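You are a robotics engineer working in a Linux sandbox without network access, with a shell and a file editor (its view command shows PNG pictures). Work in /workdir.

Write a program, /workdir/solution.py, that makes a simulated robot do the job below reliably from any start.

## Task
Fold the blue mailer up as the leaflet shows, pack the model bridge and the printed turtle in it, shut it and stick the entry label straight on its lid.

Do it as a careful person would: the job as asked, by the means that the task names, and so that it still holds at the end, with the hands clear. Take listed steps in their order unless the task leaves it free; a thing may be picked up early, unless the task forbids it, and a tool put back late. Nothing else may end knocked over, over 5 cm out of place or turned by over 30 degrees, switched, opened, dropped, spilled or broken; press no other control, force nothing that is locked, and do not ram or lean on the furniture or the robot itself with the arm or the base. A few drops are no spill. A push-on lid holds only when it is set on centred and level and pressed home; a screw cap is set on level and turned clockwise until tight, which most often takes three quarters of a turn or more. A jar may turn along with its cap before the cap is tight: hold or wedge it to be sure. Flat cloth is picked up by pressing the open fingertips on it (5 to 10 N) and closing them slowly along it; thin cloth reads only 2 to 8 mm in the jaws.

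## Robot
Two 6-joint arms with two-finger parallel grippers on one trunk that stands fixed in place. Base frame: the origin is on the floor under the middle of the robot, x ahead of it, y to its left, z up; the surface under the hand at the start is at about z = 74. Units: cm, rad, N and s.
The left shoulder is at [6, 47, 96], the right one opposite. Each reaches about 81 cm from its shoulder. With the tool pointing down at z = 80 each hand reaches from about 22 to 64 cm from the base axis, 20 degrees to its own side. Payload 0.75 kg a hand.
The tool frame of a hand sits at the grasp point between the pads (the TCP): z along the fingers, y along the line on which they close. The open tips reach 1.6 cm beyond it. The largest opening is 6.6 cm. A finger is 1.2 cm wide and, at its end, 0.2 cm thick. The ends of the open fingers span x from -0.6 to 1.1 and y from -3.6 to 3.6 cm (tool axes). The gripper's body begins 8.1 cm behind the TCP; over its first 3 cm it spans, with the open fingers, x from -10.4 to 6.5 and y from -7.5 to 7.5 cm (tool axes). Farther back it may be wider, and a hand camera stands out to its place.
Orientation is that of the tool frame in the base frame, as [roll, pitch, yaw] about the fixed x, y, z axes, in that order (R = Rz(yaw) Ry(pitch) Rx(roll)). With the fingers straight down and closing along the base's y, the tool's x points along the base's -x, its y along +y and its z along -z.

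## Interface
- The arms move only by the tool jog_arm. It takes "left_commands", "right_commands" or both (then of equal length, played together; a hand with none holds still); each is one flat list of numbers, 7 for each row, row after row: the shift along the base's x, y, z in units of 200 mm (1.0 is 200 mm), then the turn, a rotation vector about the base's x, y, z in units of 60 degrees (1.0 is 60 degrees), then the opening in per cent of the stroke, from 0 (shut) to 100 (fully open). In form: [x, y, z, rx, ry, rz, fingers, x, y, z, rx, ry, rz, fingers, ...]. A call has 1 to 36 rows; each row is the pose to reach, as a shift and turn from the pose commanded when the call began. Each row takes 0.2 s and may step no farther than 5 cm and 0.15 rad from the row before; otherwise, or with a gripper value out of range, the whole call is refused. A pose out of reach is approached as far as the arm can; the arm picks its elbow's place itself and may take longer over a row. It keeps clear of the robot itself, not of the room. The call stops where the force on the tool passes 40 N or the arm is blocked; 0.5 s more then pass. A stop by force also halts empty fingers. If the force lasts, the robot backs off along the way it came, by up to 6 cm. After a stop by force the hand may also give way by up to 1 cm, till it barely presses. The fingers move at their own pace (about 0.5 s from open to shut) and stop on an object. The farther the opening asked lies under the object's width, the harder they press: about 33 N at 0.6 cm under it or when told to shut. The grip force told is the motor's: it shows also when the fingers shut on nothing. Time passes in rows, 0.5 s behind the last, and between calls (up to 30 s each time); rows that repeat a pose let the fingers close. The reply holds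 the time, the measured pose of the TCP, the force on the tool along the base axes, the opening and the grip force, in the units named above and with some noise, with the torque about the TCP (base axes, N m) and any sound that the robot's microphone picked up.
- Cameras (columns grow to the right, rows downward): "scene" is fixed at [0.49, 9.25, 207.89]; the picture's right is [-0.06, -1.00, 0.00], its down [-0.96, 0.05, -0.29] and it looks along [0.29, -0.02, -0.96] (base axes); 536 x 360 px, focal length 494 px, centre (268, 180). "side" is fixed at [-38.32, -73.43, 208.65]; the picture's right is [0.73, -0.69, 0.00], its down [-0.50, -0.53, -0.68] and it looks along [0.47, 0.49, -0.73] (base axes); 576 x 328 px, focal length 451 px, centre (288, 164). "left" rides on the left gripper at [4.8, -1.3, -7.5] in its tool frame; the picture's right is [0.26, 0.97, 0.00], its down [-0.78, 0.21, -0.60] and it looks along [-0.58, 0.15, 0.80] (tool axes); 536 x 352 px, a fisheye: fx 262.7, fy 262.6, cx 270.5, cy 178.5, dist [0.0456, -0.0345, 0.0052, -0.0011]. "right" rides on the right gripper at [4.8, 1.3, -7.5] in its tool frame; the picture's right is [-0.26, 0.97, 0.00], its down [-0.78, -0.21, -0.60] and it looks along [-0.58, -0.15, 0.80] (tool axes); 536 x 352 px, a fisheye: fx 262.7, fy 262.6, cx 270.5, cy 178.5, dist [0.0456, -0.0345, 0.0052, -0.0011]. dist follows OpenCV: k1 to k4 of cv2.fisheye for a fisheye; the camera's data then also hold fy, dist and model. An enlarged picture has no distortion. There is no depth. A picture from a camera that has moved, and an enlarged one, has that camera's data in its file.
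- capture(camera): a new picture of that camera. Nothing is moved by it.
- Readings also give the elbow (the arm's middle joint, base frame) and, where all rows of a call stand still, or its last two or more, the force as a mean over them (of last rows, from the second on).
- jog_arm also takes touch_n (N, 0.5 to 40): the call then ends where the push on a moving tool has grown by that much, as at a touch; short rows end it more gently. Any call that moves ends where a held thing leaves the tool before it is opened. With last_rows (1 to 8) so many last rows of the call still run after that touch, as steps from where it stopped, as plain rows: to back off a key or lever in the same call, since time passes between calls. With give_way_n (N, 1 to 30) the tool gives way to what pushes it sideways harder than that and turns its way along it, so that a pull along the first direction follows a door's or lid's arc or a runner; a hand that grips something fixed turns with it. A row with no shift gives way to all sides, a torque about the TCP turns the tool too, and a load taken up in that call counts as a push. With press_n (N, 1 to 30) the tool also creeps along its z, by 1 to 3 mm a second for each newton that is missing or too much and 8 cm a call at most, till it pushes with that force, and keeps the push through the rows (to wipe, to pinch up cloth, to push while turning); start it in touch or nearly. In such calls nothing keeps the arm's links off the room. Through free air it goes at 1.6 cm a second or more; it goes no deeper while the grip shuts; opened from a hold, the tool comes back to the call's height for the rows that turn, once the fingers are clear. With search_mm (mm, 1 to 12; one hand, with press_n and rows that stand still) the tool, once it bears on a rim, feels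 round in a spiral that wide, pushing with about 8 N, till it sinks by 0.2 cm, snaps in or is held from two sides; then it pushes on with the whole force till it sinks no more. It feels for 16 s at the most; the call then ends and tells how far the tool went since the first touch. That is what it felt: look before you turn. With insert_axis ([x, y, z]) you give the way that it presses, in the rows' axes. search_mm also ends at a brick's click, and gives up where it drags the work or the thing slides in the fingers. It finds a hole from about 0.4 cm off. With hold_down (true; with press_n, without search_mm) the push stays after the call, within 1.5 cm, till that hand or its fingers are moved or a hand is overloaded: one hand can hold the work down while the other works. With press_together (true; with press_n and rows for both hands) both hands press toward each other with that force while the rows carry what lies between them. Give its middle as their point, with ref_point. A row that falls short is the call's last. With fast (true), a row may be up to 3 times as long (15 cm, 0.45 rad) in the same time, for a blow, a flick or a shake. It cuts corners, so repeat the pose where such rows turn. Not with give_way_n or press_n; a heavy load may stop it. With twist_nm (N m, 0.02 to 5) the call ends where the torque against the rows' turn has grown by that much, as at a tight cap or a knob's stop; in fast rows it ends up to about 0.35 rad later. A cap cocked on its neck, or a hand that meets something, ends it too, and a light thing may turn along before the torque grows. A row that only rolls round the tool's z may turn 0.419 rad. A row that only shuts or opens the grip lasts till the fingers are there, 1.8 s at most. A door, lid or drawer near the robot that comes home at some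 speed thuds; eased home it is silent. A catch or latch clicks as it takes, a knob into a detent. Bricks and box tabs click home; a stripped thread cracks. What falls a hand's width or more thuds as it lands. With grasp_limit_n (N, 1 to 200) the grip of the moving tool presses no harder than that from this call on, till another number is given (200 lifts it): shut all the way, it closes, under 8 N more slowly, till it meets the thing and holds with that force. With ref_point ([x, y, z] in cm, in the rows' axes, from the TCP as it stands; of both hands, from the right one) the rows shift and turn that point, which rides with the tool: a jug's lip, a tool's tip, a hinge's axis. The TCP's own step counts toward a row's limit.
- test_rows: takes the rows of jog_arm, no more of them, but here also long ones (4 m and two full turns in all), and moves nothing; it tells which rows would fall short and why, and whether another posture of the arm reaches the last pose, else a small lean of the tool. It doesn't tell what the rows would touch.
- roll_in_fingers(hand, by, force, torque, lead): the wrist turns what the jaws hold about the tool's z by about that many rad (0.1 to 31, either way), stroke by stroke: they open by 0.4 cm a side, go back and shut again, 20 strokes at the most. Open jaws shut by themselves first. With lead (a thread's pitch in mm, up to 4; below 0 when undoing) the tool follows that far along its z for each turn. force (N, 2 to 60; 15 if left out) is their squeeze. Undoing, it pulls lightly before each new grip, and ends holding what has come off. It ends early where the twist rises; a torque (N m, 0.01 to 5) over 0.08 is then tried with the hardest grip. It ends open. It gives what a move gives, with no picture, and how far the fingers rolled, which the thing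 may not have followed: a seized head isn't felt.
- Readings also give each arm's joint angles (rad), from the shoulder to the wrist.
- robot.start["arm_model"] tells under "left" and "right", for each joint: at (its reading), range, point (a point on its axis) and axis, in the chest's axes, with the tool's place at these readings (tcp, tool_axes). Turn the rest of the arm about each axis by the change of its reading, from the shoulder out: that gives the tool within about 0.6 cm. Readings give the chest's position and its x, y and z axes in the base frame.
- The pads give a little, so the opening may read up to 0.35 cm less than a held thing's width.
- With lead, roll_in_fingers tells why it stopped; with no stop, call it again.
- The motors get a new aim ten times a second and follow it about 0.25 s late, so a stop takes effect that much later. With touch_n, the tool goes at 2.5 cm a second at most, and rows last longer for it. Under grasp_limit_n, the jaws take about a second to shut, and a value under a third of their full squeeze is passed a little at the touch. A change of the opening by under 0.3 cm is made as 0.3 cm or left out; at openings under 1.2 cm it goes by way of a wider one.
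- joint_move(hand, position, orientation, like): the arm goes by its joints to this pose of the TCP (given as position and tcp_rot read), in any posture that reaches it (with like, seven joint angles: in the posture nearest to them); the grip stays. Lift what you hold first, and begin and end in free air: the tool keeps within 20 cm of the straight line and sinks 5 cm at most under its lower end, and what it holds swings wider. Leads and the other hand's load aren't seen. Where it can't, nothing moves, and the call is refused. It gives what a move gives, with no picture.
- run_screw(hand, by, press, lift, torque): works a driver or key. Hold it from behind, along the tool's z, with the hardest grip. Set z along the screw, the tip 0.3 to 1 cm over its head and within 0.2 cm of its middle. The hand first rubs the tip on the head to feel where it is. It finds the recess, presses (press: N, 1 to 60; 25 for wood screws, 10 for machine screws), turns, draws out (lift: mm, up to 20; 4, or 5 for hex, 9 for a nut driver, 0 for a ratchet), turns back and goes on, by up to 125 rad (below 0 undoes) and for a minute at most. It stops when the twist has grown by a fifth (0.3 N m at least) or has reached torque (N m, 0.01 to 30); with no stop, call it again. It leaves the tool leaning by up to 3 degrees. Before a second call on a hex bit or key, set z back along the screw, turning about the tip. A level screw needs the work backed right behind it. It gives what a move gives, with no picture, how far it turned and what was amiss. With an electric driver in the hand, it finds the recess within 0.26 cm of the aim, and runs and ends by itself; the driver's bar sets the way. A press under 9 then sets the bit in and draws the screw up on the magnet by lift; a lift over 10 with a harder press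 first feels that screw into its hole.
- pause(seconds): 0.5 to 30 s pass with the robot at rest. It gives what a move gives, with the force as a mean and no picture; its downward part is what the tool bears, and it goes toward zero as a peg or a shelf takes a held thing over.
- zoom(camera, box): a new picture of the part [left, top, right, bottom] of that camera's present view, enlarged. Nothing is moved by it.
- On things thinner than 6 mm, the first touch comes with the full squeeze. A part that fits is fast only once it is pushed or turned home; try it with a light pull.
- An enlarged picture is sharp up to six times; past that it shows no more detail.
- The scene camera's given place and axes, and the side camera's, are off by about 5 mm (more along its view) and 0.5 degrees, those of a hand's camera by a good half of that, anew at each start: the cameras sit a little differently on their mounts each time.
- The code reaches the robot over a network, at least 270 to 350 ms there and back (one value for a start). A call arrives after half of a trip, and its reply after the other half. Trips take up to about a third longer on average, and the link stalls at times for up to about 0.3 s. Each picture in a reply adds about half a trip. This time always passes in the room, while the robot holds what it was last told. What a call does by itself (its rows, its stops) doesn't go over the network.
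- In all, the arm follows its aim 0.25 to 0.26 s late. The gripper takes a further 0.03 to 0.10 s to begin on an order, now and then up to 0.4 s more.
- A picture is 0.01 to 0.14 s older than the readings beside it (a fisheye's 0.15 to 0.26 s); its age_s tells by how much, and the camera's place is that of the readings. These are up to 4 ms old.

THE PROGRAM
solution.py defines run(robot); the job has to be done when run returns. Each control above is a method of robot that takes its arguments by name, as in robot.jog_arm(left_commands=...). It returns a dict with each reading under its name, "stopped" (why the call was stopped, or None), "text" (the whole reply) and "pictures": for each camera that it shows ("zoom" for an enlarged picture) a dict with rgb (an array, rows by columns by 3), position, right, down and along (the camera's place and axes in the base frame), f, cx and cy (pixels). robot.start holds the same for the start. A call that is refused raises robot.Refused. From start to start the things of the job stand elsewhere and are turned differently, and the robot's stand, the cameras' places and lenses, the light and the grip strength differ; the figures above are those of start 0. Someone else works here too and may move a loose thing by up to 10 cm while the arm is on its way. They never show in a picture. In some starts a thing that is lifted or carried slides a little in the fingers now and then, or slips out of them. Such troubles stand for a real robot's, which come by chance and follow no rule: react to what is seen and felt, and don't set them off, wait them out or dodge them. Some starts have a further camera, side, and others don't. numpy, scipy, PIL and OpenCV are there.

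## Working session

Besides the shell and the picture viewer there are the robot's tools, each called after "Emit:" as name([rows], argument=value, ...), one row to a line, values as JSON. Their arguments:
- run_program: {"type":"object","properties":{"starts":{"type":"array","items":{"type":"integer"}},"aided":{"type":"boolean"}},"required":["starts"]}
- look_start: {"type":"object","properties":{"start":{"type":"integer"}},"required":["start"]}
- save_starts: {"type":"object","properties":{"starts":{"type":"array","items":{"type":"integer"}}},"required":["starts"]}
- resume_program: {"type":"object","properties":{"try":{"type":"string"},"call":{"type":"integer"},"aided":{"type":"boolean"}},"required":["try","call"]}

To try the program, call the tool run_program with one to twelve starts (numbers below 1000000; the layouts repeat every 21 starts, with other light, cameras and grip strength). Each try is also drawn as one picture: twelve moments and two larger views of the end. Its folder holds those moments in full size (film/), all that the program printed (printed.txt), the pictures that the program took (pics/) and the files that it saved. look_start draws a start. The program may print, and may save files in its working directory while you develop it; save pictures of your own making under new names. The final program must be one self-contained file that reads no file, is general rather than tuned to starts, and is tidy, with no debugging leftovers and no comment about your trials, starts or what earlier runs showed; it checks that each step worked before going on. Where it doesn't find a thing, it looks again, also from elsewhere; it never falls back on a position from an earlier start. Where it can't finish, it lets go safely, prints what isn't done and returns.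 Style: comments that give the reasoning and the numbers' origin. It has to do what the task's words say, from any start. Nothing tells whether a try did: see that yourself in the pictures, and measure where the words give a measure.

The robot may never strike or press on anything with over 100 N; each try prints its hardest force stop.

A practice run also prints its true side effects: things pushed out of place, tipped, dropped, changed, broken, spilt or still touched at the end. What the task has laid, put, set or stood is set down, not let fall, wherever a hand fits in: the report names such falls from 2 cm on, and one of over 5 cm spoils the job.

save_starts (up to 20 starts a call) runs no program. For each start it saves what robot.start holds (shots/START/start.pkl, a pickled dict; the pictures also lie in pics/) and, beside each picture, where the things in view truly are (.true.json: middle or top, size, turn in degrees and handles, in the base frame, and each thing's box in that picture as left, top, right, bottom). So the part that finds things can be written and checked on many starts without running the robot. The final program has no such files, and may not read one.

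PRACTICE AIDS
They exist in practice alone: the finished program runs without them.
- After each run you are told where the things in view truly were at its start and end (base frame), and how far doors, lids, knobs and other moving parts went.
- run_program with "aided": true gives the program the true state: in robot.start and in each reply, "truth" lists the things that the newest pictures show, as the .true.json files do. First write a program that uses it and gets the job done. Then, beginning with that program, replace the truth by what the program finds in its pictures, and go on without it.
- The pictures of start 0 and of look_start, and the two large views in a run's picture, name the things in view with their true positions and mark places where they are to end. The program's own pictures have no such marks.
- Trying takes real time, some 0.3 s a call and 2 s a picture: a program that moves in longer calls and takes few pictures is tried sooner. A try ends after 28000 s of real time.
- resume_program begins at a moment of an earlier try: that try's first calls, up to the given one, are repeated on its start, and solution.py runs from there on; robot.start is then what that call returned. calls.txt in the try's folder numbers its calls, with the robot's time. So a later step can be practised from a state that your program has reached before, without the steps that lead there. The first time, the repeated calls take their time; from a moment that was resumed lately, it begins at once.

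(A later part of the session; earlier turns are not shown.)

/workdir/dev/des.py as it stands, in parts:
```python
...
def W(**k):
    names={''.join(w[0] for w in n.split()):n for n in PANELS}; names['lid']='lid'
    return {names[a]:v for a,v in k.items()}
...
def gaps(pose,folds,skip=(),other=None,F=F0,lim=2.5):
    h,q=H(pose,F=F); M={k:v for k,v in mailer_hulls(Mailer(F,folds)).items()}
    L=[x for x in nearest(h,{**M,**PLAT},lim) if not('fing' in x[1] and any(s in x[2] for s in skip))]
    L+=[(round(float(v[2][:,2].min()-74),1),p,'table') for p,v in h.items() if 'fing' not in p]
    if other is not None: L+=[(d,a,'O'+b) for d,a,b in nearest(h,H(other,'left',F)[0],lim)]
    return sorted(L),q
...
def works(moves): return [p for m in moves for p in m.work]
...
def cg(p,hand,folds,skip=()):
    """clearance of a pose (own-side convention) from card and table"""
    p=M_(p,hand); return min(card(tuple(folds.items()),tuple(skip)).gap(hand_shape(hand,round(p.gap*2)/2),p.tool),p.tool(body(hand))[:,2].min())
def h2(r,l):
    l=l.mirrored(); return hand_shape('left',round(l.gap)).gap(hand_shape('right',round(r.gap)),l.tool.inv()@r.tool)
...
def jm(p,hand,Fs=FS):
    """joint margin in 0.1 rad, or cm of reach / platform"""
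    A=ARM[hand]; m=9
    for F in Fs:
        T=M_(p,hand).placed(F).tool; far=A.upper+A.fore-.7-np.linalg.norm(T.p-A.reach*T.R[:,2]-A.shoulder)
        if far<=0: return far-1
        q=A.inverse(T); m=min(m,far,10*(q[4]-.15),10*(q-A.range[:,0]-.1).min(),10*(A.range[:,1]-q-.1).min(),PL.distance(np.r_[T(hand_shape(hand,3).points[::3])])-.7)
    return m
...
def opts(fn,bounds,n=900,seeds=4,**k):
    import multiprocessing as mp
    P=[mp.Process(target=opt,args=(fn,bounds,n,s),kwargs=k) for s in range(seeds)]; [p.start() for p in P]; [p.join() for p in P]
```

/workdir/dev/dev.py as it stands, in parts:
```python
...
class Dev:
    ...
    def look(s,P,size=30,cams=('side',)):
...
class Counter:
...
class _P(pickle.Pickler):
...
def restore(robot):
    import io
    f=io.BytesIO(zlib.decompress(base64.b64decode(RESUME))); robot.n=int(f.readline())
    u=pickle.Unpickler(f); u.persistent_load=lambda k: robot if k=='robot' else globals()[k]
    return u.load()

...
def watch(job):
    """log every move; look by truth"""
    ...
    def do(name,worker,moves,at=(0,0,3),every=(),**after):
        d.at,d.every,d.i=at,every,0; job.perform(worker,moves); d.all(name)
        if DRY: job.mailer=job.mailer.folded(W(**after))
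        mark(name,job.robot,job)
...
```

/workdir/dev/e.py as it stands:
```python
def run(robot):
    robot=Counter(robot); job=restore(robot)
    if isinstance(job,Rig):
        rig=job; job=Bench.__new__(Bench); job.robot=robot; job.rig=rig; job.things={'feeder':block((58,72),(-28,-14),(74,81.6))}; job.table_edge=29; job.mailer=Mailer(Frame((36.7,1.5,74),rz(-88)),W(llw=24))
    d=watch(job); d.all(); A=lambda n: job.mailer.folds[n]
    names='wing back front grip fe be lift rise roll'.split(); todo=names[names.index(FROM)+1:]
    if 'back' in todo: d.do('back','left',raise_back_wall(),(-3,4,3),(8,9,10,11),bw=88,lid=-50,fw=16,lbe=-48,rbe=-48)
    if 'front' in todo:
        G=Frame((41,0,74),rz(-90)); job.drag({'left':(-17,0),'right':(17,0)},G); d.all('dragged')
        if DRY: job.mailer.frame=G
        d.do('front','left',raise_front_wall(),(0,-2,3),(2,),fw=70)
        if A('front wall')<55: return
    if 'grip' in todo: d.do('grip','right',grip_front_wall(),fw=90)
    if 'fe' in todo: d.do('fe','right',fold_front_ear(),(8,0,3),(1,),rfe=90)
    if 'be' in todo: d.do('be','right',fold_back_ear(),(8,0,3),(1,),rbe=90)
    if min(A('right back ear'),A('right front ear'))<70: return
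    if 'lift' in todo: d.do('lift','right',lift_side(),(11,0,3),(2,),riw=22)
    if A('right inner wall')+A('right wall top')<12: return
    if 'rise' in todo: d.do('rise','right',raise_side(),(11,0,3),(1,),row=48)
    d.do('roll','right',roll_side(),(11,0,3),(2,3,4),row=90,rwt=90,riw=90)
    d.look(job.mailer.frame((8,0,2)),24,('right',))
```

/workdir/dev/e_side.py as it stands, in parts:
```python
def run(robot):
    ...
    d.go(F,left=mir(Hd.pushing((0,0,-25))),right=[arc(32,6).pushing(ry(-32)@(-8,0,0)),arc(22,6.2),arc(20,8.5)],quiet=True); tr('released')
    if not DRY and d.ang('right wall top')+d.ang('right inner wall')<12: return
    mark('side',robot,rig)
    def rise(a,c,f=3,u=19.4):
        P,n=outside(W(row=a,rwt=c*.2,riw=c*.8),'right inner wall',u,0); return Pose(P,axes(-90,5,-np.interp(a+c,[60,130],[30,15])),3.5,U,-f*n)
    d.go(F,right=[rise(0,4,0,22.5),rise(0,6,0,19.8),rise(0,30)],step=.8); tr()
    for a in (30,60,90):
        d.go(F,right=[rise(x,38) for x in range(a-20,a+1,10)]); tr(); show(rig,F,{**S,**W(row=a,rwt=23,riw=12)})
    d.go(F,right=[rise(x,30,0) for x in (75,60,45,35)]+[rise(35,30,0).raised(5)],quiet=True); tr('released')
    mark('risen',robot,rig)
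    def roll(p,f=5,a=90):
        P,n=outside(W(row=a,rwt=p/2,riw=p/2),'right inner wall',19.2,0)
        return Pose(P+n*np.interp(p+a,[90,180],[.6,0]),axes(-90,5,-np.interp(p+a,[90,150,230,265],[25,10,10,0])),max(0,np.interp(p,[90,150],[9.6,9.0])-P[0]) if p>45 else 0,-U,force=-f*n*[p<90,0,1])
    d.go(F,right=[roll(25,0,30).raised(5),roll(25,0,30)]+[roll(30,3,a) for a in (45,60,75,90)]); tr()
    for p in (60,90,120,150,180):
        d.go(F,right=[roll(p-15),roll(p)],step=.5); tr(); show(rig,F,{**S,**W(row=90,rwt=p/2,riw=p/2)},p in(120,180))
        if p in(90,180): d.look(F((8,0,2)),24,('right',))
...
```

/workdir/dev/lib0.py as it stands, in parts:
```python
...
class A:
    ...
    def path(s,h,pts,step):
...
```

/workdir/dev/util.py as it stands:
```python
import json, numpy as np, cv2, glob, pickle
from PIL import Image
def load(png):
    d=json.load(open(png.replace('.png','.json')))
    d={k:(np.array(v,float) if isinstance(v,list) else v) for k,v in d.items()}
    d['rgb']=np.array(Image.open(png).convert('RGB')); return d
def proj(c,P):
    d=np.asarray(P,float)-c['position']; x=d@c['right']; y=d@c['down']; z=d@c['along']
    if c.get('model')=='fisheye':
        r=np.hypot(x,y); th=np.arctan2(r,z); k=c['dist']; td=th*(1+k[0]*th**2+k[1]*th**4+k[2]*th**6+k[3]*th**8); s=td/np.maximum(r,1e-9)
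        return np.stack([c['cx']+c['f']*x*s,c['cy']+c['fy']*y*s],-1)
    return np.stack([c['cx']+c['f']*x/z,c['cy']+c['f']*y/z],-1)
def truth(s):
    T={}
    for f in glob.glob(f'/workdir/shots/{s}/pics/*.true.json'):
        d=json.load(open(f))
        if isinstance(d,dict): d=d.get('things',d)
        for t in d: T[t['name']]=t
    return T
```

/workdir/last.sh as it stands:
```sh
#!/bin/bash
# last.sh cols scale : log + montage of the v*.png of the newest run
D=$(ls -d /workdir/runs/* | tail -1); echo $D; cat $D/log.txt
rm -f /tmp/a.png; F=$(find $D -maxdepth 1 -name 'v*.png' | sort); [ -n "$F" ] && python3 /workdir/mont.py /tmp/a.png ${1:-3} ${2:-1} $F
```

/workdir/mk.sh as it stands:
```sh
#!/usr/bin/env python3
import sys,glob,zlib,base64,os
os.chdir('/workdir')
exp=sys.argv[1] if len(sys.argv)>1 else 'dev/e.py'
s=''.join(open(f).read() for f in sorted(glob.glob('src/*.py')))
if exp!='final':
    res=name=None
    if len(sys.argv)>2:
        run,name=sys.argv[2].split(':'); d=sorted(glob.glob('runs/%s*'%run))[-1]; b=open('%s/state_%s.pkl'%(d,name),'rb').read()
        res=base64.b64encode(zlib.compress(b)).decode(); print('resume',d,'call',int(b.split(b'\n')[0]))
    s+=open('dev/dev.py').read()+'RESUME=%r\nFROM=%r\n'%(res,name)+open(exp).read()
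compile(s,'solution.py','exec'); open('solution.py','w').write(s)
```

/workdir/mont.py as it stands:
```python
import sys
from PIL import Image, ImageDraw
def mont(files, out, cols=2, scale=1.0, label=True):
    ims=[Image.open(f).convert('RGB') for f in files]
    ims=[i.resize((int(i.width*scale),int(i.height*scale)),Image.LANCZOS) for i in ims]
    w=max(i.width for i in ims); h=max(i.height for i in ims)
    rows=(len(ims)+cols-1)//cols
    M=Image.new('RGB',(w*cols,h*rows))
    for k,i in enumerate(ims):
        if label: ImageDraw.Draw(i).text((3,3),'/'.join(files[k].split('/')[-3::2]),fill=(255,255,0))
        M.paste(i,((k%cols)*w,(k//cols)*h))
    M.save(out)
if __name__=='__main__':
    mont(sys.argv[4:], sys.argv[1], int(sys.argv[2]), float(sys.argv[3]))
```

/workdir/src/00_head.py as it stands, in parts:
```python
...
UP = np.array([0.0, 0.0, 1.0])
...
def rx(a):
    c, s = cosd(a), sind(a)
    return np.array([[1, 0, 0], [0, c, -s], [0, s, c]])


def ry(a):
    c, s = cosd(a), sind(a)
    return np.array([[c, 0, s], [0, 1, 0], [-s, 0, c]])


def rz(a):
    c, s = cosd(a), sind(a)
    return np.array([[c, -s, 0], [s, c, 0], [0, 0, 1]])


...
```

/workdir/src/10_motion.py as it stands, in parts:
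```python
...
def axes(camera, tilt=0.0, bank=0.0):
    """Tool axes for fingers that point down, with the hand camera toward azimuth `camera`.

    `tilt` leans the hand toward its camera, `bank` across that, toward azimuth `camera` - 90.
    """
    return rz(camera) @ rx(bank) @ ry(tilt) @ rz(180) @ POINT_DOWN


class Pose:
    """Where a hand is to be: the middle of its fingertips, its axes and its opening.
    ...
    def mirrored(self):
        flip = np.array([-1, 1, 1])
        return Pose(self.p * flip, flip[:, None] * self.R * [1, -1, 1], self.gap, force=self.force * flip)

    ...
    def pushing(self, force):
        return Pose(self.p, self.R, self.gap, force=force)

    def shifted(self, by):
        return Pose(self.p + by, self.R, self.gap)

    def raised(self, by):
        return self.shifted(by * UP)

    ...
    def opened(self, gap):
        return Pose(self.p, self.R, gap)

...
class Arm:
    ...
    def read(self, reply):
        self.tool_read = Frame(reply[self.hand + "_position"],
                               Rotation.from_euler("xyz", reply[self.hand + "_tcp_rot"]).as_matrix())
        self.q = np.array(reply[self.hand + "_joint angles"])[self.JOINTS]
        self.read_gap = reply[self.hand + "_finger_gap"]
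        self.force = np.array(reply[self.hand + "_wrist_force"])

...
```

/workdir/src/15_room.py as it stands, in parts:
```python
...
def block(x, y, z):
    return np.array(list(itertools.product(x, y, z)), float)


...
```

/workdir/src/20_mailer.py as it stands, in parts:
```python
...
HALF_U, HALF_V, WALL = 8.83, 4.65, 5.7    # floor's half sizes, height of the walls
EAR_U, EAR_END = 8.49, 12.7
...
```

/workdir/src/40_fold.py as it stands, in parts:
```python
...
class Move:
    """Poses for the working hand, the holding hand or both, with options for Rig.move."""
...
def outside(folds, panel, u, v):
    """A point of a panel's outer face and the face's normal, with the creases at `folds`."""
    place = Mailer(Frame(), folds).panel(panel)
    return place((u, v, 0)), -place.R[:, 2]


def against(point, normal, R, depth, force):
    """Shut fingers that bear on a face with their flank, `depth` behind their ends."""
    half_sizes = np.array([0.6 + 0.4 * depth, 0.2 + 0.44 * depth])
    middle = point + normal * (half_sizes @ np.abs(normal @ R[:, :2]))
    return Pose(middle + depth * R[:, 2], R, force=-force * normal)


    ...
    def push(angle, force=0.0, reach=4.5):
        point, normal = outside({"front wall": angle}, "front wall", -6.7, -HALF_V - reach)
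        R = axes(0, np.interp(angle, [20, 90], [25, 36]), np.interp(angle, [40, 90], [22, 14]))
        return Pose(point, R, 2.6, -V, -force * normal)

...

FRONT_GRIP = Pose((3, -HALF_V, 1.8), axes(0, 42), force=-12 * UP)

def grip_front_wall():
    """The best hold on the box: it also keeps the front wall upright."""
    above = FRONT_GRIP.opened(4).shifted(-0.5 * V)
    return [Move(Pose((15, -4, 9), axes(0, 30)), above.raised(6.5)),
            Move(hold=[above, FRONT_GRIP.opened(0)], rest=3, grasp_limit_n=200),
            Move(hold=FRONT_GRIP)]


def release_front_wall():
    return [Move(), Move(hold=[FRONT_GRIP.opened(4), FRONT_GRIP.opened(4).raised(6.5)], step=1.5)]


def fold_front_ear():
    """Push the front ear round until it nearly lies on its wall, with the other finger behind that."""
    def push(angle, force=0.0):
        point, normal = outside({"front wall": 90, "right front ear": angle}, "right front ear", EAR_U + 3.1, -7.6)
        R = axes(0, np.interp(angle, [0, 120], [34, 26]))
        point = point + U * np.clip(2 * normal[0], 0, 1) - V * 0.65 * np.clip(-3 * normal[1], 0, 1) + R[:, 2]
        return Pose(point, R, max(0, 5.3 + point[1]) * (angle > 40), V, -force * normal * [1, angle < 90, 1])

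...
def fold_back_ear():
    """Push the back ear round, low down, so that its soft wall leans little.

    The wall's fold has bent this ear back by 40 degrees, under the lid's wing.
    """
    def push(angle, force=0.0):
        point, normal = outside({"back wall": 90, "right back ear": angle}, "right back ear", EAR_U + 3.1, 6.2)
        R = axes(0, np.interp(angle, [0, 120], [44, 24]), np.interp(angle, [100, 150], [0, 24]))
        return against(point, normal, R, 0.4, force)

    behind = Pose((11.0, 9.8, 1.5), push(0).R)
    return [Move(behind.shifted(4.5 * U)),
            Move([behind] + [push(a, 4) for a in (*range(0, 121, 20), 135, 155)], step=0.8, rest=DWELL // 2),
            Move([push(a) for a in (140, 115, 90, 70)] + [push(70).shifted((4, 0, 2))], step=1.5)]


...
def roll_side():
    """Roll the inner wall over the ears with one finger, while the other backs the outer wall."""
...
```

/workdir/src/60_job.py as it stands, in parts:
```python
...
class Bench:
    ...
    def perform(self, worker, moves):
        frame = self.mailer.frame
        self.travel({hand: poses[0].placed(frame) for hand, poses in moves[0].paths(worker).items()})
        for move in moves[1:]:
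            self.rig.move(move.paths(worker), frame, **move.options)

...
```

```bash
cd /workdir; python3 - <<'E'
s=open('src/40_fold.py').read()
s=s.replace("[44, 24]), np.interp(angle, [100, 150], [0, 24]))","[44, 30]), np.interp(angle, [0, 140], [0, 26]))")
s=s.replace("[push(70).shifted((4, 0, 2))]","[push(70).shifted((4, 1, 3))]")
open('src/40_fold.py','w').write(s)
s=open('dev/e.py').read().splitlines(True)
i=[k for k,l in enumerate(s) if "if 'fe' in" in l][0]; s[i],s[i+1]=s[i+1],s[i]
open('dev/e.py','w').write(''.join(s).replace('fe be','be fe'))
E
cat > /tmp/t.py <<'E'
import sys; sys.path.insert(0,'/workdir/dev')
from des import *
f=W(bw=92,fw=90,lbe=-38,llw=24,lid=-57,rbe=-45,rfe=-13,rlw=13)
for p in works(fold_back_ear()): print(p.p, gaps(p,f,('floor','outer','back ear'),FRONT_GRIP)[0][:2])
f=W(bw=92,fw=90,lbe=-38,llw=24,lid=-57,rbe=88,rfe=-13,rlw=13)
for p in works(fold_front_ear()): print(p.p, gaps(p,f,('floor','outer','front'),FRONT_GRIP)[0][:2])
E
python3 /tmp/t.py; ./mk.sh dev/e.py 045:wing; python3 dev/dry.py 12 36.7 1.5 -88
```

```text
[15.5  9.8  1.5] [(3.2, 'cam', 'table'), (3.9, 'carr+1', 'table')]
[11.   9.8  1.5] [(0.6, 'carr+1', 'right lid wing'), (0.6, 'fing+1', 'right lid wing')]
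[11.31  5.17  1.4 ] [(0.8, 'carr-1', 'right lid wing'), (0.8, 'fing-1', 'right lid wing')]
[11.38  4.28  1.39] [(0.7, 'fing-1', 'right lid wing'), (0.8, 'carr-1', 'right lid wing')]
[11.16  3.35  1.38] [(0.9, 'carr-1', 'right lid wing'), (1.0, 'fing-1', 'right lid wing')]
[10.57  2.47  1.38] [(1.5, 'carr-1', 'right lid wing'), (1.5, 'fing-1', 'right lid wing')]
[9.63 1.83 1.37] [(1.6, 'fing-1', 'back wall'), (1.8, 'fing-1', 'right lid wing')]
[8.54 1.56 1.37] [(1.1, 'carr+1', 'front wall'), (1.2, 'fing+1', 'front wall')]
[7.44 1.69 1.37] [(0.9, 'carr+1', 'front wall'), (0.9, 'carr+1', 'right front ear')]
resume runs/045_start12 call 48
dry ok 154 sTraceback (most recent call last):
  File "/tmp/t.py", line 4, in <module>
    for p in works(fold_back_ear()): print(p.p, gaps(p,f,('floor','outer','back ear'),FRONT_GRIP)[0][:2])
                                                ~~~~^^^^^^^^^^^^^^^^^^^^^^^^^^^^^^^^^^^^^^^^^^^^^
  File "/workdir/dev/des.py", line 14, in gaps
    h,q=H(pose,F=F); M={k:v for k,v in mailer_hulls(Mailer(F,folds)).items()}
        ~^^^^^^^^^^
  File "/workdir/dev/des.py", line 12, in H
    p=(pose if hand=='right' else pose.mirrored()).placed(F); q=ARM[hand].angles_for(p); return arm_hulls(ARM[hand],q,p.gap),q
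                                                                ~~~~~~~~~~~~~~~~~~~~^^^
  File "/workdir/src/10_motion.py", line 127, in angles_for
    raise OutOfReach(f"the {self.hand} arm's joints do not allow {np.round(pose.p)}: {np.round(q, 2)}")
des.OutOfReach: the right arm's joints do not allow [44. -7. 75.]: [ 0.79  0.67  1.8   1.45  0.09 -2.32]
```

```bash
cd /workdir; cat > /tmp/t.py <<'E'
import sys; sys.path.insert(0,'/workdir/dev')
from des import *
f=W(bw=92,fw=90,lbe=-38,llw=24,lid=-57,rfe=-13,lfe=-13,rlw=5)
def fn(az,t2,b2,a2,hu,ht):
    def push(angle):
        point, normal = outside({"back wall": 90, "right back ear": angle}, "right back ear", EAR_U + 3.1, 6.2)
        R = rx(np.interp(angle, [0, a2], [0, b2]))@ry(np.interp(angle, [0, 120], [44, t2]))@axes(np.interp(angle,[0,120],[0,az]))
        return against(point, normal, R, 0.4, 0)
    h=Pose((hu,-HALF_V,1.8),axes(0,ht)); P=[push(a) for a in(40,80,120,155)]
    T=P[-1].tool; c=T(block((-3.05,3.05),(-2.9,2.9),[-4.5])); t=T(block((-.35,.85),(-.2,.2),[1.6])); d=c-t; lean=np.degrees(np.arctan2(d[:,1],d[:,2])).max()
    return dict(hh=min(h2(p,h) for p in P),pc=min(cg(p,'right',f,('floor','outer','right back ear','back wall')) for p in P)+.5,jh=jm(h,'left')+.5,jp=min(jm(p,'right') for p in P)+.5,lean=1.3-lean/4)
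opts(fn,dict(az=(-40,30),t2=(0,55),b2=(10,35),a2=(60,150),hu=(2,6.5),ht=(30,48)),700)
E
export OMP_NUM_THREADS=1 OPENBLAS_NUM_THREADS=1; python3 /tmp/t.py
```

```text
az=0.2 t2=5.3 b2=27.5 a2=149.1 hu=6.4 ht=47.9 | hh 2.1 pc 1.4 jh 4.6 jp 1.9 lean 2.0
az=-0.5 t2=0.8 b2=24.5 a2=90.4 hu=6.5 ht=48.0 | hh 1.6 pc 1.3 jh 4.6 jp 1.6 lean 1.4
az=-0.7 t2=4.8 b2=27.8 a2=147.6 hu=6.5 ht=47.7 | hh 2.0 pc 1.4 jh 4.6 jp 2.0 lean 2.2
az=-0.6 t2=4.8 b2=27.2 a2=144.7 hu=6.4 ht=48.0 | hh 2.0 pc 1.4 jh 4.6 jp 2.0 lean 2.0
```

```bash
cd /workdir; sed -i 's/h=Pose((hu,-HALF_V,1.8),axes(0,ht))/h=Pose((2.5,-HALF_V,3.2),axes(0,38))/; s/def fn(az,t2,b2,a2,hu,ht)/def fn(az0,az,t2,b2,a2)/; s/\[0,az\]/[az0,az]/; s/in(40,80,120,155)/in(-30,10,45,80,120,155)/; s/^opts.*/opts(fn,dict(az0=(-100,10),az=(-130,0),t2=(-10,55),b2=(10,38),a2=(60,150)),600)/' /tmp/t.py; export OMP_NUM_THREADS=1 OPENBLAS_NUM_THREADS=1; python3 /tmp/t.py
```

```text
az0=-100.0 az=-92.8 t2=4.7 b2=27.3 a2=148.0 | hh 2.2 pc 1.0 jh 3.2 jp 2.1 lean 2.1
az0=-100.0 az=-85.1 t2=3.4 b2=29.3 a2=150.0 | hh 2.1 pc 1.0 jh 3.2 jp 2.1 lean 2.1
az0=-100.0 az=-87.4 t2=3.8 b2=29.1 a2=150.0 | hh 2.1 pc 1.0 jh 3.2 jp 2.0 lean 2.2
az0=-100.0 az=-86.0 t2=2.8 b2=29.0 a2=142.5 | hh 2.0 pc 1.0 jh 3.2 jp 2.1 lean 2.1
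```

```bash
cd /workdir; python3 - <<'E'
s=open('src/40_fold.py').read()
s=s.replace("R = axes(0, np.interp(angle, [0, 120], [44, 30]), np.interp(angle, [0, 140], [0, 26]))","R = rx(np.interp(angle, [0, 145], [0, 28])) @ ry(np.interp(angle, [0, 120], [44, 5])) @ axes(-90)")
s=s.replace("Pose((11.0, 9.8, 1.5), push(0).R)","Pose((10.6, 10, 1.5), push(0).R)")
s=s.replace("Pose((3, -HALF_V, 1.8), axes(0, 42), force=-12 * UP)","Pose((2.5, -HALF_V, 3.2), axes(0, 38), force=-22 * UP)").replace("raised(6.5)","raised(5)")
open('src/40_fold.py','w').write(s)
E
cat > /tmp/t.py <<'E'
import sys; sys.path.insert(0,'/workdir/dev')
from des import *
f=W(bw=92,fw=90,lbe=-38,llw=24,lid=-57,rbe=88,rfe=-13,rlw=13)
print([(round(cg(p,'right',f,('floor','outer','front')),1),round(h2(p,FRONT_GRIP),1)) for p in works(fold_front_ear())].__repr__().replace('np.float64',''))
E
python3 /tmp/t.py; ./mk.sh dev/e.py 045:wing; python3 dev/dry.py 12 36.7 1.5 -88
```

```text
[((1.9), (7.9)), ((2.3), (5.5)), ((2.3), (5.3)), ((2.3), (5.5)), ((2.3), (5.2)), ((2.0), (4.4)), ((1.3), (3.5)), ((1.0), (2.6)), ((1.0), (1.8)), ((1.1), (1.4)), ((1.6), (1.0)), ((1.8), (0.6)), ((1.5), (1.2)), ((1.0), (2.0)), ((1.0), (3.1)), ((1.6), (4.0)), ((4.8), (6.4))]
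resume runs/045_start12 call 48
line 946 if 'fe' in todo: d.do('fe','righ | dummy/dummy 0.5@21/22
line 946 if 'fe' in todo: d.do('fe','righ | dummy/dummy 0.5@0/10
line 950 if 'rise' in todo: d.do('rise',' | dummy/rail 0.8@26/27
line 950 if 'rise' in todo: d.do('rise',' | dummy/rail 0.8@0/14
line 951 d.do('roll','right',roll_side(), | dummy/rail 0.6@10/13
dry ok 159 s
```

```bash
cd /workdir; sed -i 's/Pose((2.5, -HALF_V, 3.2), axes(0, 38)/Pose((2.5, -HALF_V, 3.4), axes(0, 42)/; s/\[0, 120\], \[34, 26\]/[0, 120], [34, 28]/' src/40_fold.py; ./mk.sh dev/e.py 045:wing; python3 dev/dry.py 12 36.7 1.5 -88
```

```text
resume runs/045_start12 call 48
dry ok 160 s
```

Emit:
resume_program(try="045_start12", call=48, aided=true)

```text
start 12: the program ran to its end; ended at 299 s after 94 calls; force stops 0; side effects: cp box front is still touched; picture: runs/053_start12/film.png
truly, at the start (base frame, cm): blue mailer middle [38.9, 7.0, 74.1], turned -106.0 degrees; model bridge middle [53.2, 34.7, 74.9], turned 105.0 degrees; blue mailer inside top [39.3, 6.9, 74.3], turned -106.0 degrees; printed turtle middle [43.7, 44.1, 74.8], turned 39.0 degrees; entry label middle [61.0, -20.6, 81.5], turned -99.0 degrees; blue mailer left inner wall middle [43.9, 24.3, 74.1], turned to -0.0 degrees (shut 90.0, open 0.0); blue mailer left wall top middle [43.1, 21.3, 74.1], turned to -0.0 degrees (shut 90.0, open 0.0); blue mailer left front ear middle [34.8, 19.1, 74.1], turned to -0.0 degrees (shut 90.0, open 0.0); blue mailer right front ear middle [28.9, -1.0, 74.1], turned to -0.0 degrees (shut 90.0, open 0.0); blue mailer left outer wall middle [42.2, 18.2, 74.1], turned to -0.0 degrees (shut 90.0, open 0.0); blue mailer right outer wall middle [35.6,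 -4.2, 74.1], turned to -0.0 degrees (shut 90.0, open 0.0); blue mailer right wall top middle [34.7, -7.3, 74.1], turned to -0.0 degrees (shut 90.0, open 0.0); blue mailer right inner wall middle [33.9, -10.3, 74.1], turned to -0.0 degrees (shut 90.0, open 0.0); blue mailer front wall middle [31.7, 9.1, 74.1], turned to 0.0 degrees (shut 90.0, open 0.0); blue mailer right back ear middle [43.0, -5.1, 74.1], turned to 0.0 degrees (shut 90.0, open 0.0); blue mailer left back ear middle [48.9, 15.0, 74.1], turned to 0.0 degrees (shut 90.0, open 0.0)
truly, at the end (base frame, cm): blue mailer middle [40.4, -0.1, 74.2], turned -90.0 degrees; model bridge middle [53.2, 34.7, 74.9], turned 105.0 degrees; blue mailer inside top [40.8, -0.1, 74.3], turned -90.0 degrees; printed turtle middle [43.7, 44.1, 74.8], turned 39.0 degrees; entry label middle [61.0, -20.6, 81.5], turned -99.0 degrees; blue mailer front wall middle [35.8, -0.1, 77.0], turned to 90.2 degrees (shut 90.0, open 0.0); blue mailer right inner wall middle [40.5, -9.9, 80.3], turned to 63.8 degrees (shut 90.0, open 0.0); blue mailer left front ear middle [35.3, 10.3, 76.8], turned to -12.0 degrees (shut 90.0, open 0.0); blue mailer right wall top middle [40.5, -12.5, 79.0], turned to 42.3 degrees (shut 90.0, open 0.0); blue mailer right back ear middle [43.6, -8.7, 77.1], turned to 86.5 degrees (shut 90.0, open 0.0); blue mailer right front ear middle [37.8, -8.7, 76.8], turned to 86.0 degrees (shut 90.0, open 0.0); blue mailer right outer wall middle [40.5, -10.7, 76.4], turned to 51.5 degrees (shut 90.0, open 0.0); blue mailer right lid wing middle [50.1, -9.8, 81.8], turned to 1.3 degrees (shut 90.0, open 0.0); blue mailer left outer wall middle [40.4, 11.6, 74.2], turned to 0.9 degrees (shut 90.0, open 0.0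); blue mailer back wall middle [45.6, -0.1, 77.0], turned to 80.3 degrees (shut 90.0, open 0.0); blue mailer left back ear middle [46.9, 9.9, 76.6], turned to -44.5 degrees (shut 90.0, open 0.0)
truly, parts that move: blue mailer left inner wall turns from 90 (shut) to 0 (open) degrees: -0 at the start, -0 to 0.1 on the way, 0.1 at the end; blue mailer left wall top turns from 90 (shut) to 0 (open) degrees: -0 at the start, -0.1 to -0 on the way, -0.1 at the end; blue mailer left front ear turns from 90 (shut) to 0 (open) degrees: -0 at the start, -27.1 to 0.4 on the way, -12 at the end; blue mailer right front ear turns from 90 (shut) to 0 (open) degrees: -0 at the start, -27.1 to 160.2 on the way, 86 at the end; blue mailer left outer wall turns from 90 (shut) to 0 (open) degrees: -0 at the start, -0 to 1.6 on the way, 0.9 at the end; blue mailer right outer wall turns from 90 (shut) to 0 (open) degrees: -0 at the start, -0 to 90.4 on the way, 51.5 at the end; blue mailer right wall top turns from 90 (shut) to 0 (open) degrees: -0 at the start, -0.1 to 74.4 on the way, 42.3 at the end; blue mailer right inner wall turns from 90 (shut) to 0 (open) degrees: -0 at the start, -0 to 111 on the way, 63.8 at the end
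```

```bash
cd /workdir; ./last.sh 2 1
```

```text
/workdir/runs/053_start12
  S  [36.7, 1.5, 74.2] -88.0 0 llw=24
l [-8.8  1.   6.1] err [ 0.1 -0.2  0.1] F [ 1  6 19] g0.2
  Z 8 [36.4, 1.6, 74.1] -87.0 0 bw=161 fw=15 lbe=-78 llw=16 l=-98 rbe=-77 rlw=4
l [-8.8  4.4  9.2] err [ 0.1 -0.  -0. ] F [ 1  1 -7] g0.2
  Z 9 [36.4, 1.6, 74.1] -87.0 0 bw=115 fw=15 lbe=-45 llw=24 l=-63
l [-8.8  6.2  9.4] err [ 0.1  0.  -0.1] F [-1 -4  4] g0.2
  Z 10 [36.4, 1.6, 74.1] -87.0 0 bw=100 fw=15 lbe=-45 llw=19 l=-54
l [-8.8  6.2  9.4] err [ 0.1 -0.1 -0.1] F [-1 -1 -1] g6.0
  Z 11 [36.4, 1.6, 74.1] -87.0 0 bw=92 fw=15 lbe=-45 llw=24 l=-54
  S back [36.4, 1.5, 74.1] -87.0 0 bw=91 fw=15 lbe=-45 llw=24 l=-54 rbe=-44 rlw=4
== mark back 76
  S dragged [40.5, 0.2, 74.1] -89.0 0 bw=91 fw=15 lbe=-45 llw=24 l=-54 rbe=-44 rlw=4
l [ 6.7 -0.   3.5] err [-0.4  0.7  0.1] F [-4 -8  8] g2.6
  Z 2 [40.7, 0.2, 74.1] -89.0 0 bw=88 fw=148 lbe=-45 lfe=-27 l=-54 rbe=-44 rfe=-27
  S front [40.6, 0.2, 74.1] -89.0 0 bw=88 fw=88 lbe=-45 lfe=-12 llw=24 l=-54 rbe=-44 rfe=-12
== mark front 93
  S grip [40.5, 0.0, 74.2] -89.0 0 bw=88 fw=90 lbe=-45 lfe=-12 llw=24 l=-54 rbe=-44 rfe=-12
== mark grip 99
r [6.  2.7 1.3] err [0.2 0.5 0.1] F [ 6 -5  3] g0.0
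  Z 1 [40.5, 0.1, 74.2] -89.0 0 bw=80 fw=90 lfe=-12 l=-54 rbe=153 rfe=-12
  S be [40.5, 0.1, 74.2] -89.0 0 bw=80 fw=90 lbe=-45 lfe=-12 llw=24 l=-54 rbe=90 rfe=-12
== mark be 107
r [ 5.8 -4.4  2.2] err [ 0.   0.2 -0. ] F [ 5 -3  2] g1.8
  Z 1 [40.5, 0.1, 74.2] -89.0 0 bw=80 fw=90 lbe=-45 lfe=-12 rbe=90 rfe=160
  S fe [40.5, 0.1, 74.2] -89.0 0 bw=80 fw=90 lbe=-45 lfe=-12 llw=24 l=-54 rbe=90 rfe=84
== mark fe 114
r [17.8 -2.6  4. ] err [-1.9 -1.2 -0. ] F [ 2  2 -3] g3.5 | l [-2.5 -4.6  3.4] err [-0.1  0.1 -0.2] F [-11  -1  21] g0.2
  Z 2 [40.5, 0.0, 74.3] -89.0 2 bw=80 fw=93 lbe=-45 lfe=-12 rbe=90 rfe=85 riw=32 row=3 rwt=25
  S lift [40.5, 0.0, 74.2] -89.0 0 bw=80 fw=91 lbe=-44 lfe=-12 llw=24 l=-54 rbe=90 rfe=84 riw=14 rwt=10
== mark lift 122
r [ 4.6 -0.  10.4] err [-0.4 -0.4 -0.1] F [ 7 -5  1] g3.5
  Z 1 [40.5, 0.0, 74.2] -89.0 0 bw=80 fw=90 lfe=-12 l=-54 rbe=90 rfe=90 riw=22 row=90 rwt=18
  S rise [40.5, 0.0, 74.2] -89.0 0 bw=80 fw=90 lbe=-44 lfe=-12 llw=24 l=-54 rbe=90 rfe=86 riw=14 row=45 rwt=10
== mark rise 129
r [ 8.4 -0.   2.2] err [-0.2  0.3  0.5] F [ 6 -6  6] g1.4
  Z 2 [40.5, 0.0, 74.1] -89.0 0 bw=80 fw=90 lfe=-12 l=-54 rbe=90 rfe=90 riw=96 row=90 rwt=74
r [8.5 0.  2.8] err [ 0.1  0.1 -0. ] F [-9  8 -6] g0.8
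  Z 3 [40.5, -0.1, 74.2] -89.0 0 bw=80 fw=90 lbe=-44 lfe=-12 rbe=90 rfe=90 riw=111 row=90 rwt=69
r [8.5 0.  2.8] err [ 0.1  0.  -0.1] F [-10   9   8] g0.8
  Z 4 [40.4, -0.1, 74.1] -90.0 0 bw=80 fw=90 lbe=-44 lfe=-12 rbe=90 rfe=90 riw=111 row=90 rwt=69
  S roll [40.4, -0.1, 74.2] -90.0 0 bw=80 fw=90 lbe=-44 lfe=-12 llw=24 l=-54 rbe=86 rfe=86 riw=64 row=52 rwt=42
== mark roll 141
```

```bash
cd /workdir
cat > /tmp/t.py <<'E'
import sys; sys.path.insert(0,'/workdir/dev')
from des import *
f=W(bw=88,fw=90,lbe=-45,llw=24,lid=-54,rfe=90,rbe=90,lfe=-13,rlw=15,row=90,rwt=80,riw=100)
def fn(vw,tw,vp,az,ld,la):
    w=Pose((8.5,vw,3.0),axes(-90,tw),1.); p=Pose((8.4,vp,6.1),rz(ld)@ry(la)@rz(-ld)@axes(az)).mirrored()
    return dict(hh=h2(w,p),wc=cg(w,'right',f,('floor','right outer','right back ear','right front ear','top','inner'))+.3,pc=cg(p,'left',f,('right outer','ear','top','inner'))+.3,jw=jm(w,'right')+.5,jp=jm(p,'left')+.5)
opts(fn,dict(vw=(-2.5,2.5),tw=(-25,50),vp=(-3.5,3.5),az=(-260,-40),ld=(-240,-60),la=(0,50)),700)
E
export OMP_NUM_THREADS=1 OPENBLAS_NUM_THREADS=1; python3 /tmp/t.py
```

```text
vw=1.7 tw=-3.2 vp=-3.4 az=-186.6 ld=-98.2 la=47.1 | hh 1.1 wc 1.0 pc 0.7 jw 2.1 jp 1.3
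vw=1.7 tw=-3.6 vp=-2.9 az=-186.6 ld=-107.9 la=50.0 | hh 1.0 wc 0.9 pc 0.8 jw 2.0 jp 2.2
vw=-2.4 tw=49.7 vp=-0.0 az=-256.5 ld=-188.1 la=41.6 | hh 1.3 wc -0.3 pc 2.1 jw 3.6 jp 1.3
vw=1.7 tw=-3.3 vp=-2.9 az=-182.5 ld=-104.6 la=48.6 | hh 0.9 wc 1.0 pc 0.8 jw 2.1 jp 1.9
```

```bash
cd /workdir; cp dev/e.py dev/e_chain.py; cat > dev/e.py <<'E'
def run(robot):
    robot=Counter(robot); job=restore(robot); d=watch(job); d.all(); rig=job.rig; F=job.mailer.frame
    M=roll_side()[:3]
    for m in M: m.work=[Pose(p.p+1.5*V,p.R,p.gap,force=p.force) for p in m.work]
    home=Pose((8.5,1.6,3.0),axes(-90,-2))
    press=Pose((8.35,-3,6.1),rz(-105)@ry(48)@rz(105)@axes(-183)).mirrored()
    M+=[Move(home,rest=4,grasp_limit_n=8),release_front_wall()[1],Move(hold=[press.shifted((8,-3,5)),press.raised(1)],swing=True,step=2,rest=2,free=True),Move(hold=press.raised(1),free=True,rest=1)]
    M+=[Move(hold=press.pushing(-f*UP),rest=2) for f in(8,16,24,32)]
    d.do('press','right',M,(9,0,3),(2,3,6,7,8,9,10))
    d.look(F((8,0,3)),20,('side','right','left'))
    d.do('off','right',[Move(),Move(hold=press.shifted((8,-3,5))),Move([home.opened(4),home.opened(4).raised(7)],grasp_limit_n=200)])
    d.look(F((8,0,3)),20,('left',))
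E
sed -i 's/        self.travel({hand: poses\[0\].placed(frame) for hand, poses in moves\[0\].paths(worker).items()})/        if moves[0].paths(worker):\n    &/' src/60_job.py
./mk.sh dev/e.py 053:rise; python3 dev/dry.py 12 40.5 0 -89
```

```text
resume runs/053_start12 call 129
line 941 d.do('press','right',M,(9,0,3),( | fing+1/cam 0.1@23/24, carr+1/cam 0.7@23/24
line 941 d.do('press','right',M,(9,0,3),( | fing+1/cam 0.1@0/1, carr+1/cam 0.7@0/1
line 941 d.do('press','right',M,(9,0,3),( | fing+1/cam 0.3@0/2, carr+1/cam 0.6@1/2
line 941 d.do('press','right',M,(9,0,3),( | fing+1/cam 0.5@0/2, carr+1/cam 0.6@0/2
line 941 d.do('press','right',M,(9,0,3),( | fing+1/cam 0.5@0/2, carr+1/cam 0.6@0/2
line 941 d.do('press','right',M,(9,0,3),( | fing+1/cam 0.5@0/2, carr+1/cam 0.6@0/2
line 943 d.do('off','right',[Move(),Move( | fing+1/cam 0.5@0/17, carr+1/cam 0.6@0/17
dry ok 34 s
```

Emit:
resume_program(try="053_start12", call=129, aided=true)

```text
start 12: the program ran to its end; ended at 325 s after 35 calls; force stops 0; side effects: none; picture: runs/054_start12/film.png
truly, at the start (base frame, cm): blue mailer middle [38.9, 7.0, 74.1], turned -106.0 degrees; model bridge middle [53.2, 34.7, 74.9], turned 105.0 degrees; blue mailer inside top [39.3, 6.9, 74.3], turned -106.0 degrees; printed turtle middle [43.7, 44.1, 74.8], turned 39.0 degrees; entry label middle [61.0, -20.6, 81.5], turned -99.0 degrees; blue mailer left inner wall middle [43.9, 24.3, 74.1], turned to -0.0 degrees (shut 90.0, open 0.0); blue mailer left wall top middle [43.1, 21.3, 74.1], turned to -0.0 degrees (shut 90.0, open 0.0); blue mailer left front ear middle [34.8, 19.1, 74.1], turned to -0.0 degrees (shut 90.0, open 0.0); blue mailer right front ear middle [28.9, -1.0, 74.1],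 turned to -0.0 degrees (shut 90.0, open 0.0); blue mailer left outer wall middle [42.2, 18.2, 74.1], turned to -0.0 degrees (shut 90.0, open 0.0); blue mailer right outer wall middle [35.6, -4.2, 74.1], turned to -0.0 degrees (shut 90.0, open 0.0); blue mailer right wall top middle [34.7, -7.3, 74.1], turned to -0.0 degrees (shut 90.0, open 0.0); blue mailer right inner wall middle [33.9, -10.3, 74.1], turned to -0.0 degrees (shut 90.0, open 0.0); blue mailer front wall middle [31.7, 9.1, 74.1], turned to 0.0 degrees (shut 90.0, open 0.0); blue mailer right back ear middle [43.0, -5.1, 74.1], turned to 0.0 degrees (shut 90.0, open 0.0); blue mailer left back ear middle [48.9, 15.0, 74.1], turned to 0.0 degrees (shut 90.0, open 0.0)
truly, at the end (base frame, cm): blue mailer middle [40.3, -0.1, 74.1], turned -88.0 degrees; model bridge middle [53.2, 34.7, 74.9], turned 105.0 degrees; blue mailer inside top [40.7, -0.1, 74.3], turned -88.0 degrees; printed turtle middle [43.7, 44.1, 74.8], turned 39.0 degrees; entry label middle [61.0, -20.6, 81.5], turned -99.0 degrees; blue mailer right wall top middle [40.6, -8.6, 79.9], turned to 89.9 degrees (shut 90.0, open 0.0); blue mailer right lid wing middle [49.1, -9.5, 82.4], turned to 1.3 degrees (shut 90.0, open 0.0); blue mailer right inner wall middle [40.6, -8.2, 77.1], turned to 89.4 degrees (shut 90.0, open 0.0); blue mailer right outer wall middle [40.6, -9.0, 77.0], turned to 89.5 degrees (shut 90.0, open 0.0); blue mailer front wall middle [35.7, -0.3, 77.0], turned to 90.9 degrees (shut 90.0, open 0.0); blue mailer right front ear middle [38.0, -8.7, 76.8], turned to 89.4 degrees (shut 90.0, open 0.0); blue mailer lid middle [48.8, 0.2, 82.4], turned to -53.9 degrees (shut 90.0, open 0.0); blue mailer back wall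 middle [45.0, 0.1, 77.0], turned to 88.5 degrees (shut 90.0, open 0.0); blue mailer left front ear middle [34.9, 10.1, 76.9], turned to -12.0 degrees (shut 90.0, open 0.0); blue mailer tuck flap middle [54.5, 0.4, 86.4], turned to 0.1 degrees (shut 90.0, open 0.0); blue mailer left lid wing middle [47.9, 9.8, 83.1], turned to 24.4 degrees (shut 90.0, open 0.0)
truly, parts that move: blue mailer left inner wall turns from 90 (shut) to 0 (open) degrees: -0 at the start, -0 to 0.1 on the way, 0.1 at the end; blue mailer left wall top turns from 90 (shut) to 0 (open) degrees: -0 at the start, -0.1 to -0 on the way, -0.1 at the end; blue mailer left front ear turns from 90 (shut) to 0 (open) degrees: -0 at the start, -27.1 to 0.4 on the way, -12 at the end; blue mailer right front ear turns from 90 (shut) to 0 (open) degrees: -0 at the start, -27.1 to 160.2 on the way, 89.4 at the end; blue mailer left outer wall turns from 90 (shut) to 0 (open) degrees: -0 at the start, -0 to 1.6 on the way, 0.8 at the end; blue mailer right outer wall turns from 90 (shut) to 0 (open) degrees: -0 at the start, -0 to 90.4 on the way, 89.5 at the end; blue mailer right wall top turns from 90 (shut) to 0 (open) degrees: -0 at the start, -0.1 to 91.1 on the way, 89.9 at the end; blue mailer right inner wall turns from 90 (shut) to 0 (open) degrees: -0 at the start, -0 to 109.8 on the way, 89.4 at the end
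```

```bash
cd /workdir; ./last.sh 2 1
```

```text
/workdir/runs/054_start12
  S  [40.5, 0.0, 74.2] -89.0 0 bw=80 fw=90 lbe=-44 lfe=-12 llw=24 l=-54 rbe=90 rfe=86 riw=14 row=45 rwt=10
r [8.4 1.5 2.2] err [-0.3  0.2  0.6] F [ 6 -5  6] g1.5
  Z 2 [40.5, 0.0, 74.1] -89.0 0 bw=80 fw=90 lfe=-12 l=-54 rbe=91 rfe=90 riw=90 row=90 rwt=78
r [8.5 1.6 3. ] err [-0.1  0.  -0.1] F [ 4 -5  1] g0.9
  Z 3 [40.5, 0.0, 74.2] -89.0 1 bw=80 fw=91 lfe=-12 l=-54 rbe=90 rfe=90 riw=110 row=90 rwt=70
l [ 8.3 -3.   7.1] err [ 0.   0.  -0.1] F [-9 -2  2] g0.0
  Z 6 [40.3, 0.1, 74.2] -88.0 1 bw=80 fw=91 lbe=-44 l=-54 rbe=90 rfe=90 riw=110 row=90 rwt=70
l [ 8.3 -3.   6.1] err [0.1 0.  0.3] F [3 0 9] g0.0
  Z 7 [40.4, 0.0, 74.3] -88.0 1 bw=80 fw=91 lbe=-44 l=-54 rbe=89 rfe=89 riw=108 row=90 rwt=72
l [ 8.3 -3.   6.1] err [-0.   0.3  0.1] F [ 1  0 15] g0.0
  Z 8 [40.4, 0.0, 74.2] -89.0 0 bw=80 fw=91 lbe=-44 l=-54 rbe=89 rfe=89 riw=100 row=90 rwt=80
  !! 9 heard: click
l [ 8.3 -3.   6.1] err [-0.1  0.4  0. ] F [ 3  0 21] g0.0
  Z 9 [40.4, 0.0, 74.2] -89.0 0 bw=81 fw=91 lbe=-44 l=-54 rbe=89 rfe=89 riw=97 row=90 rwt=83
l [ 8.3 -3.   6.1] err [-0.1  0.3  0. ] F [ 2  3 25] g0.0
  Z 10 [40.4, 0.0, 74.1] -89.0 0 bw=82 fw=91 lbe=-44 l=-54 rbe=89 rfe=89 riw=92 row=90 rwt=88
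  S press [40.4, 0.0, 74.2] -89.0 0 bw=82 fw=91 lbe=-44 lfe=-12 llw=24 l=-54 rbe=89 rfe=89 riw=91 row=90 rwt=90
== mark press 155
  S off [40.3, -0.1, 74.1] -88.0 0 bw=88 fw=91 lbe=-44 lfe=-12 llw=24 l=-54 rbe=89 rfe=89 riw=89 row=90 rwt=90
== mark off 163
```

View /tmp/a.png

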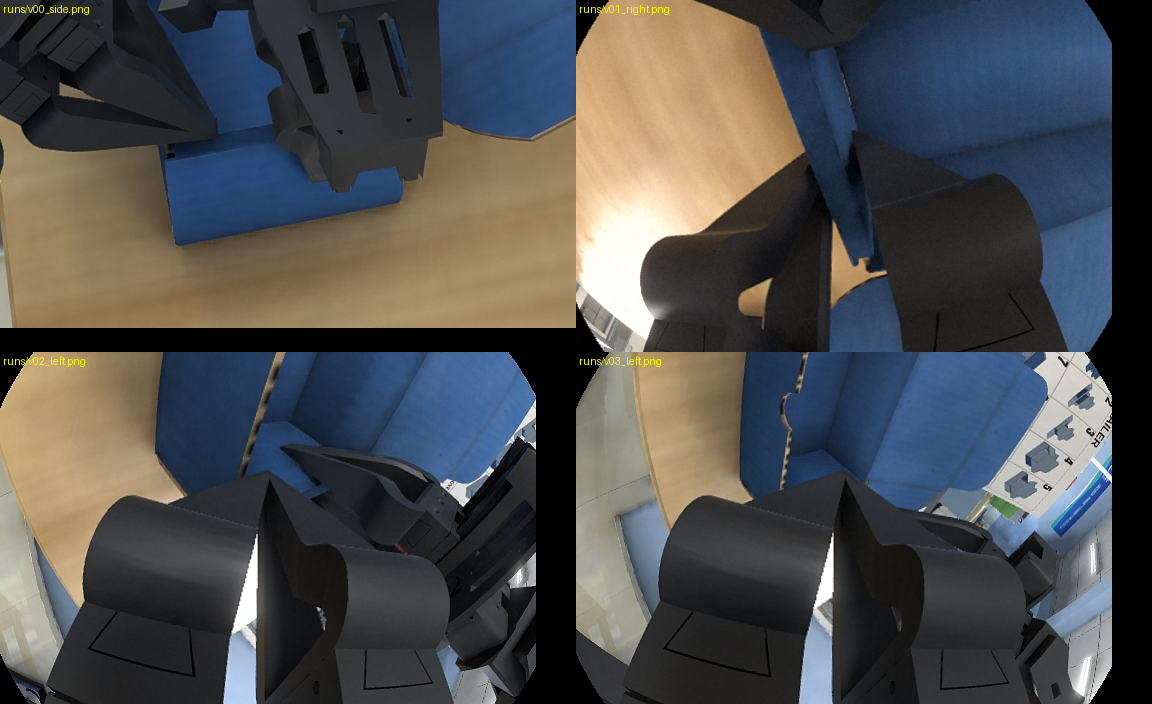

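```bash
cd /workdir; cp dev/e.py dev/e_press.py
```

```text
(no output)
```

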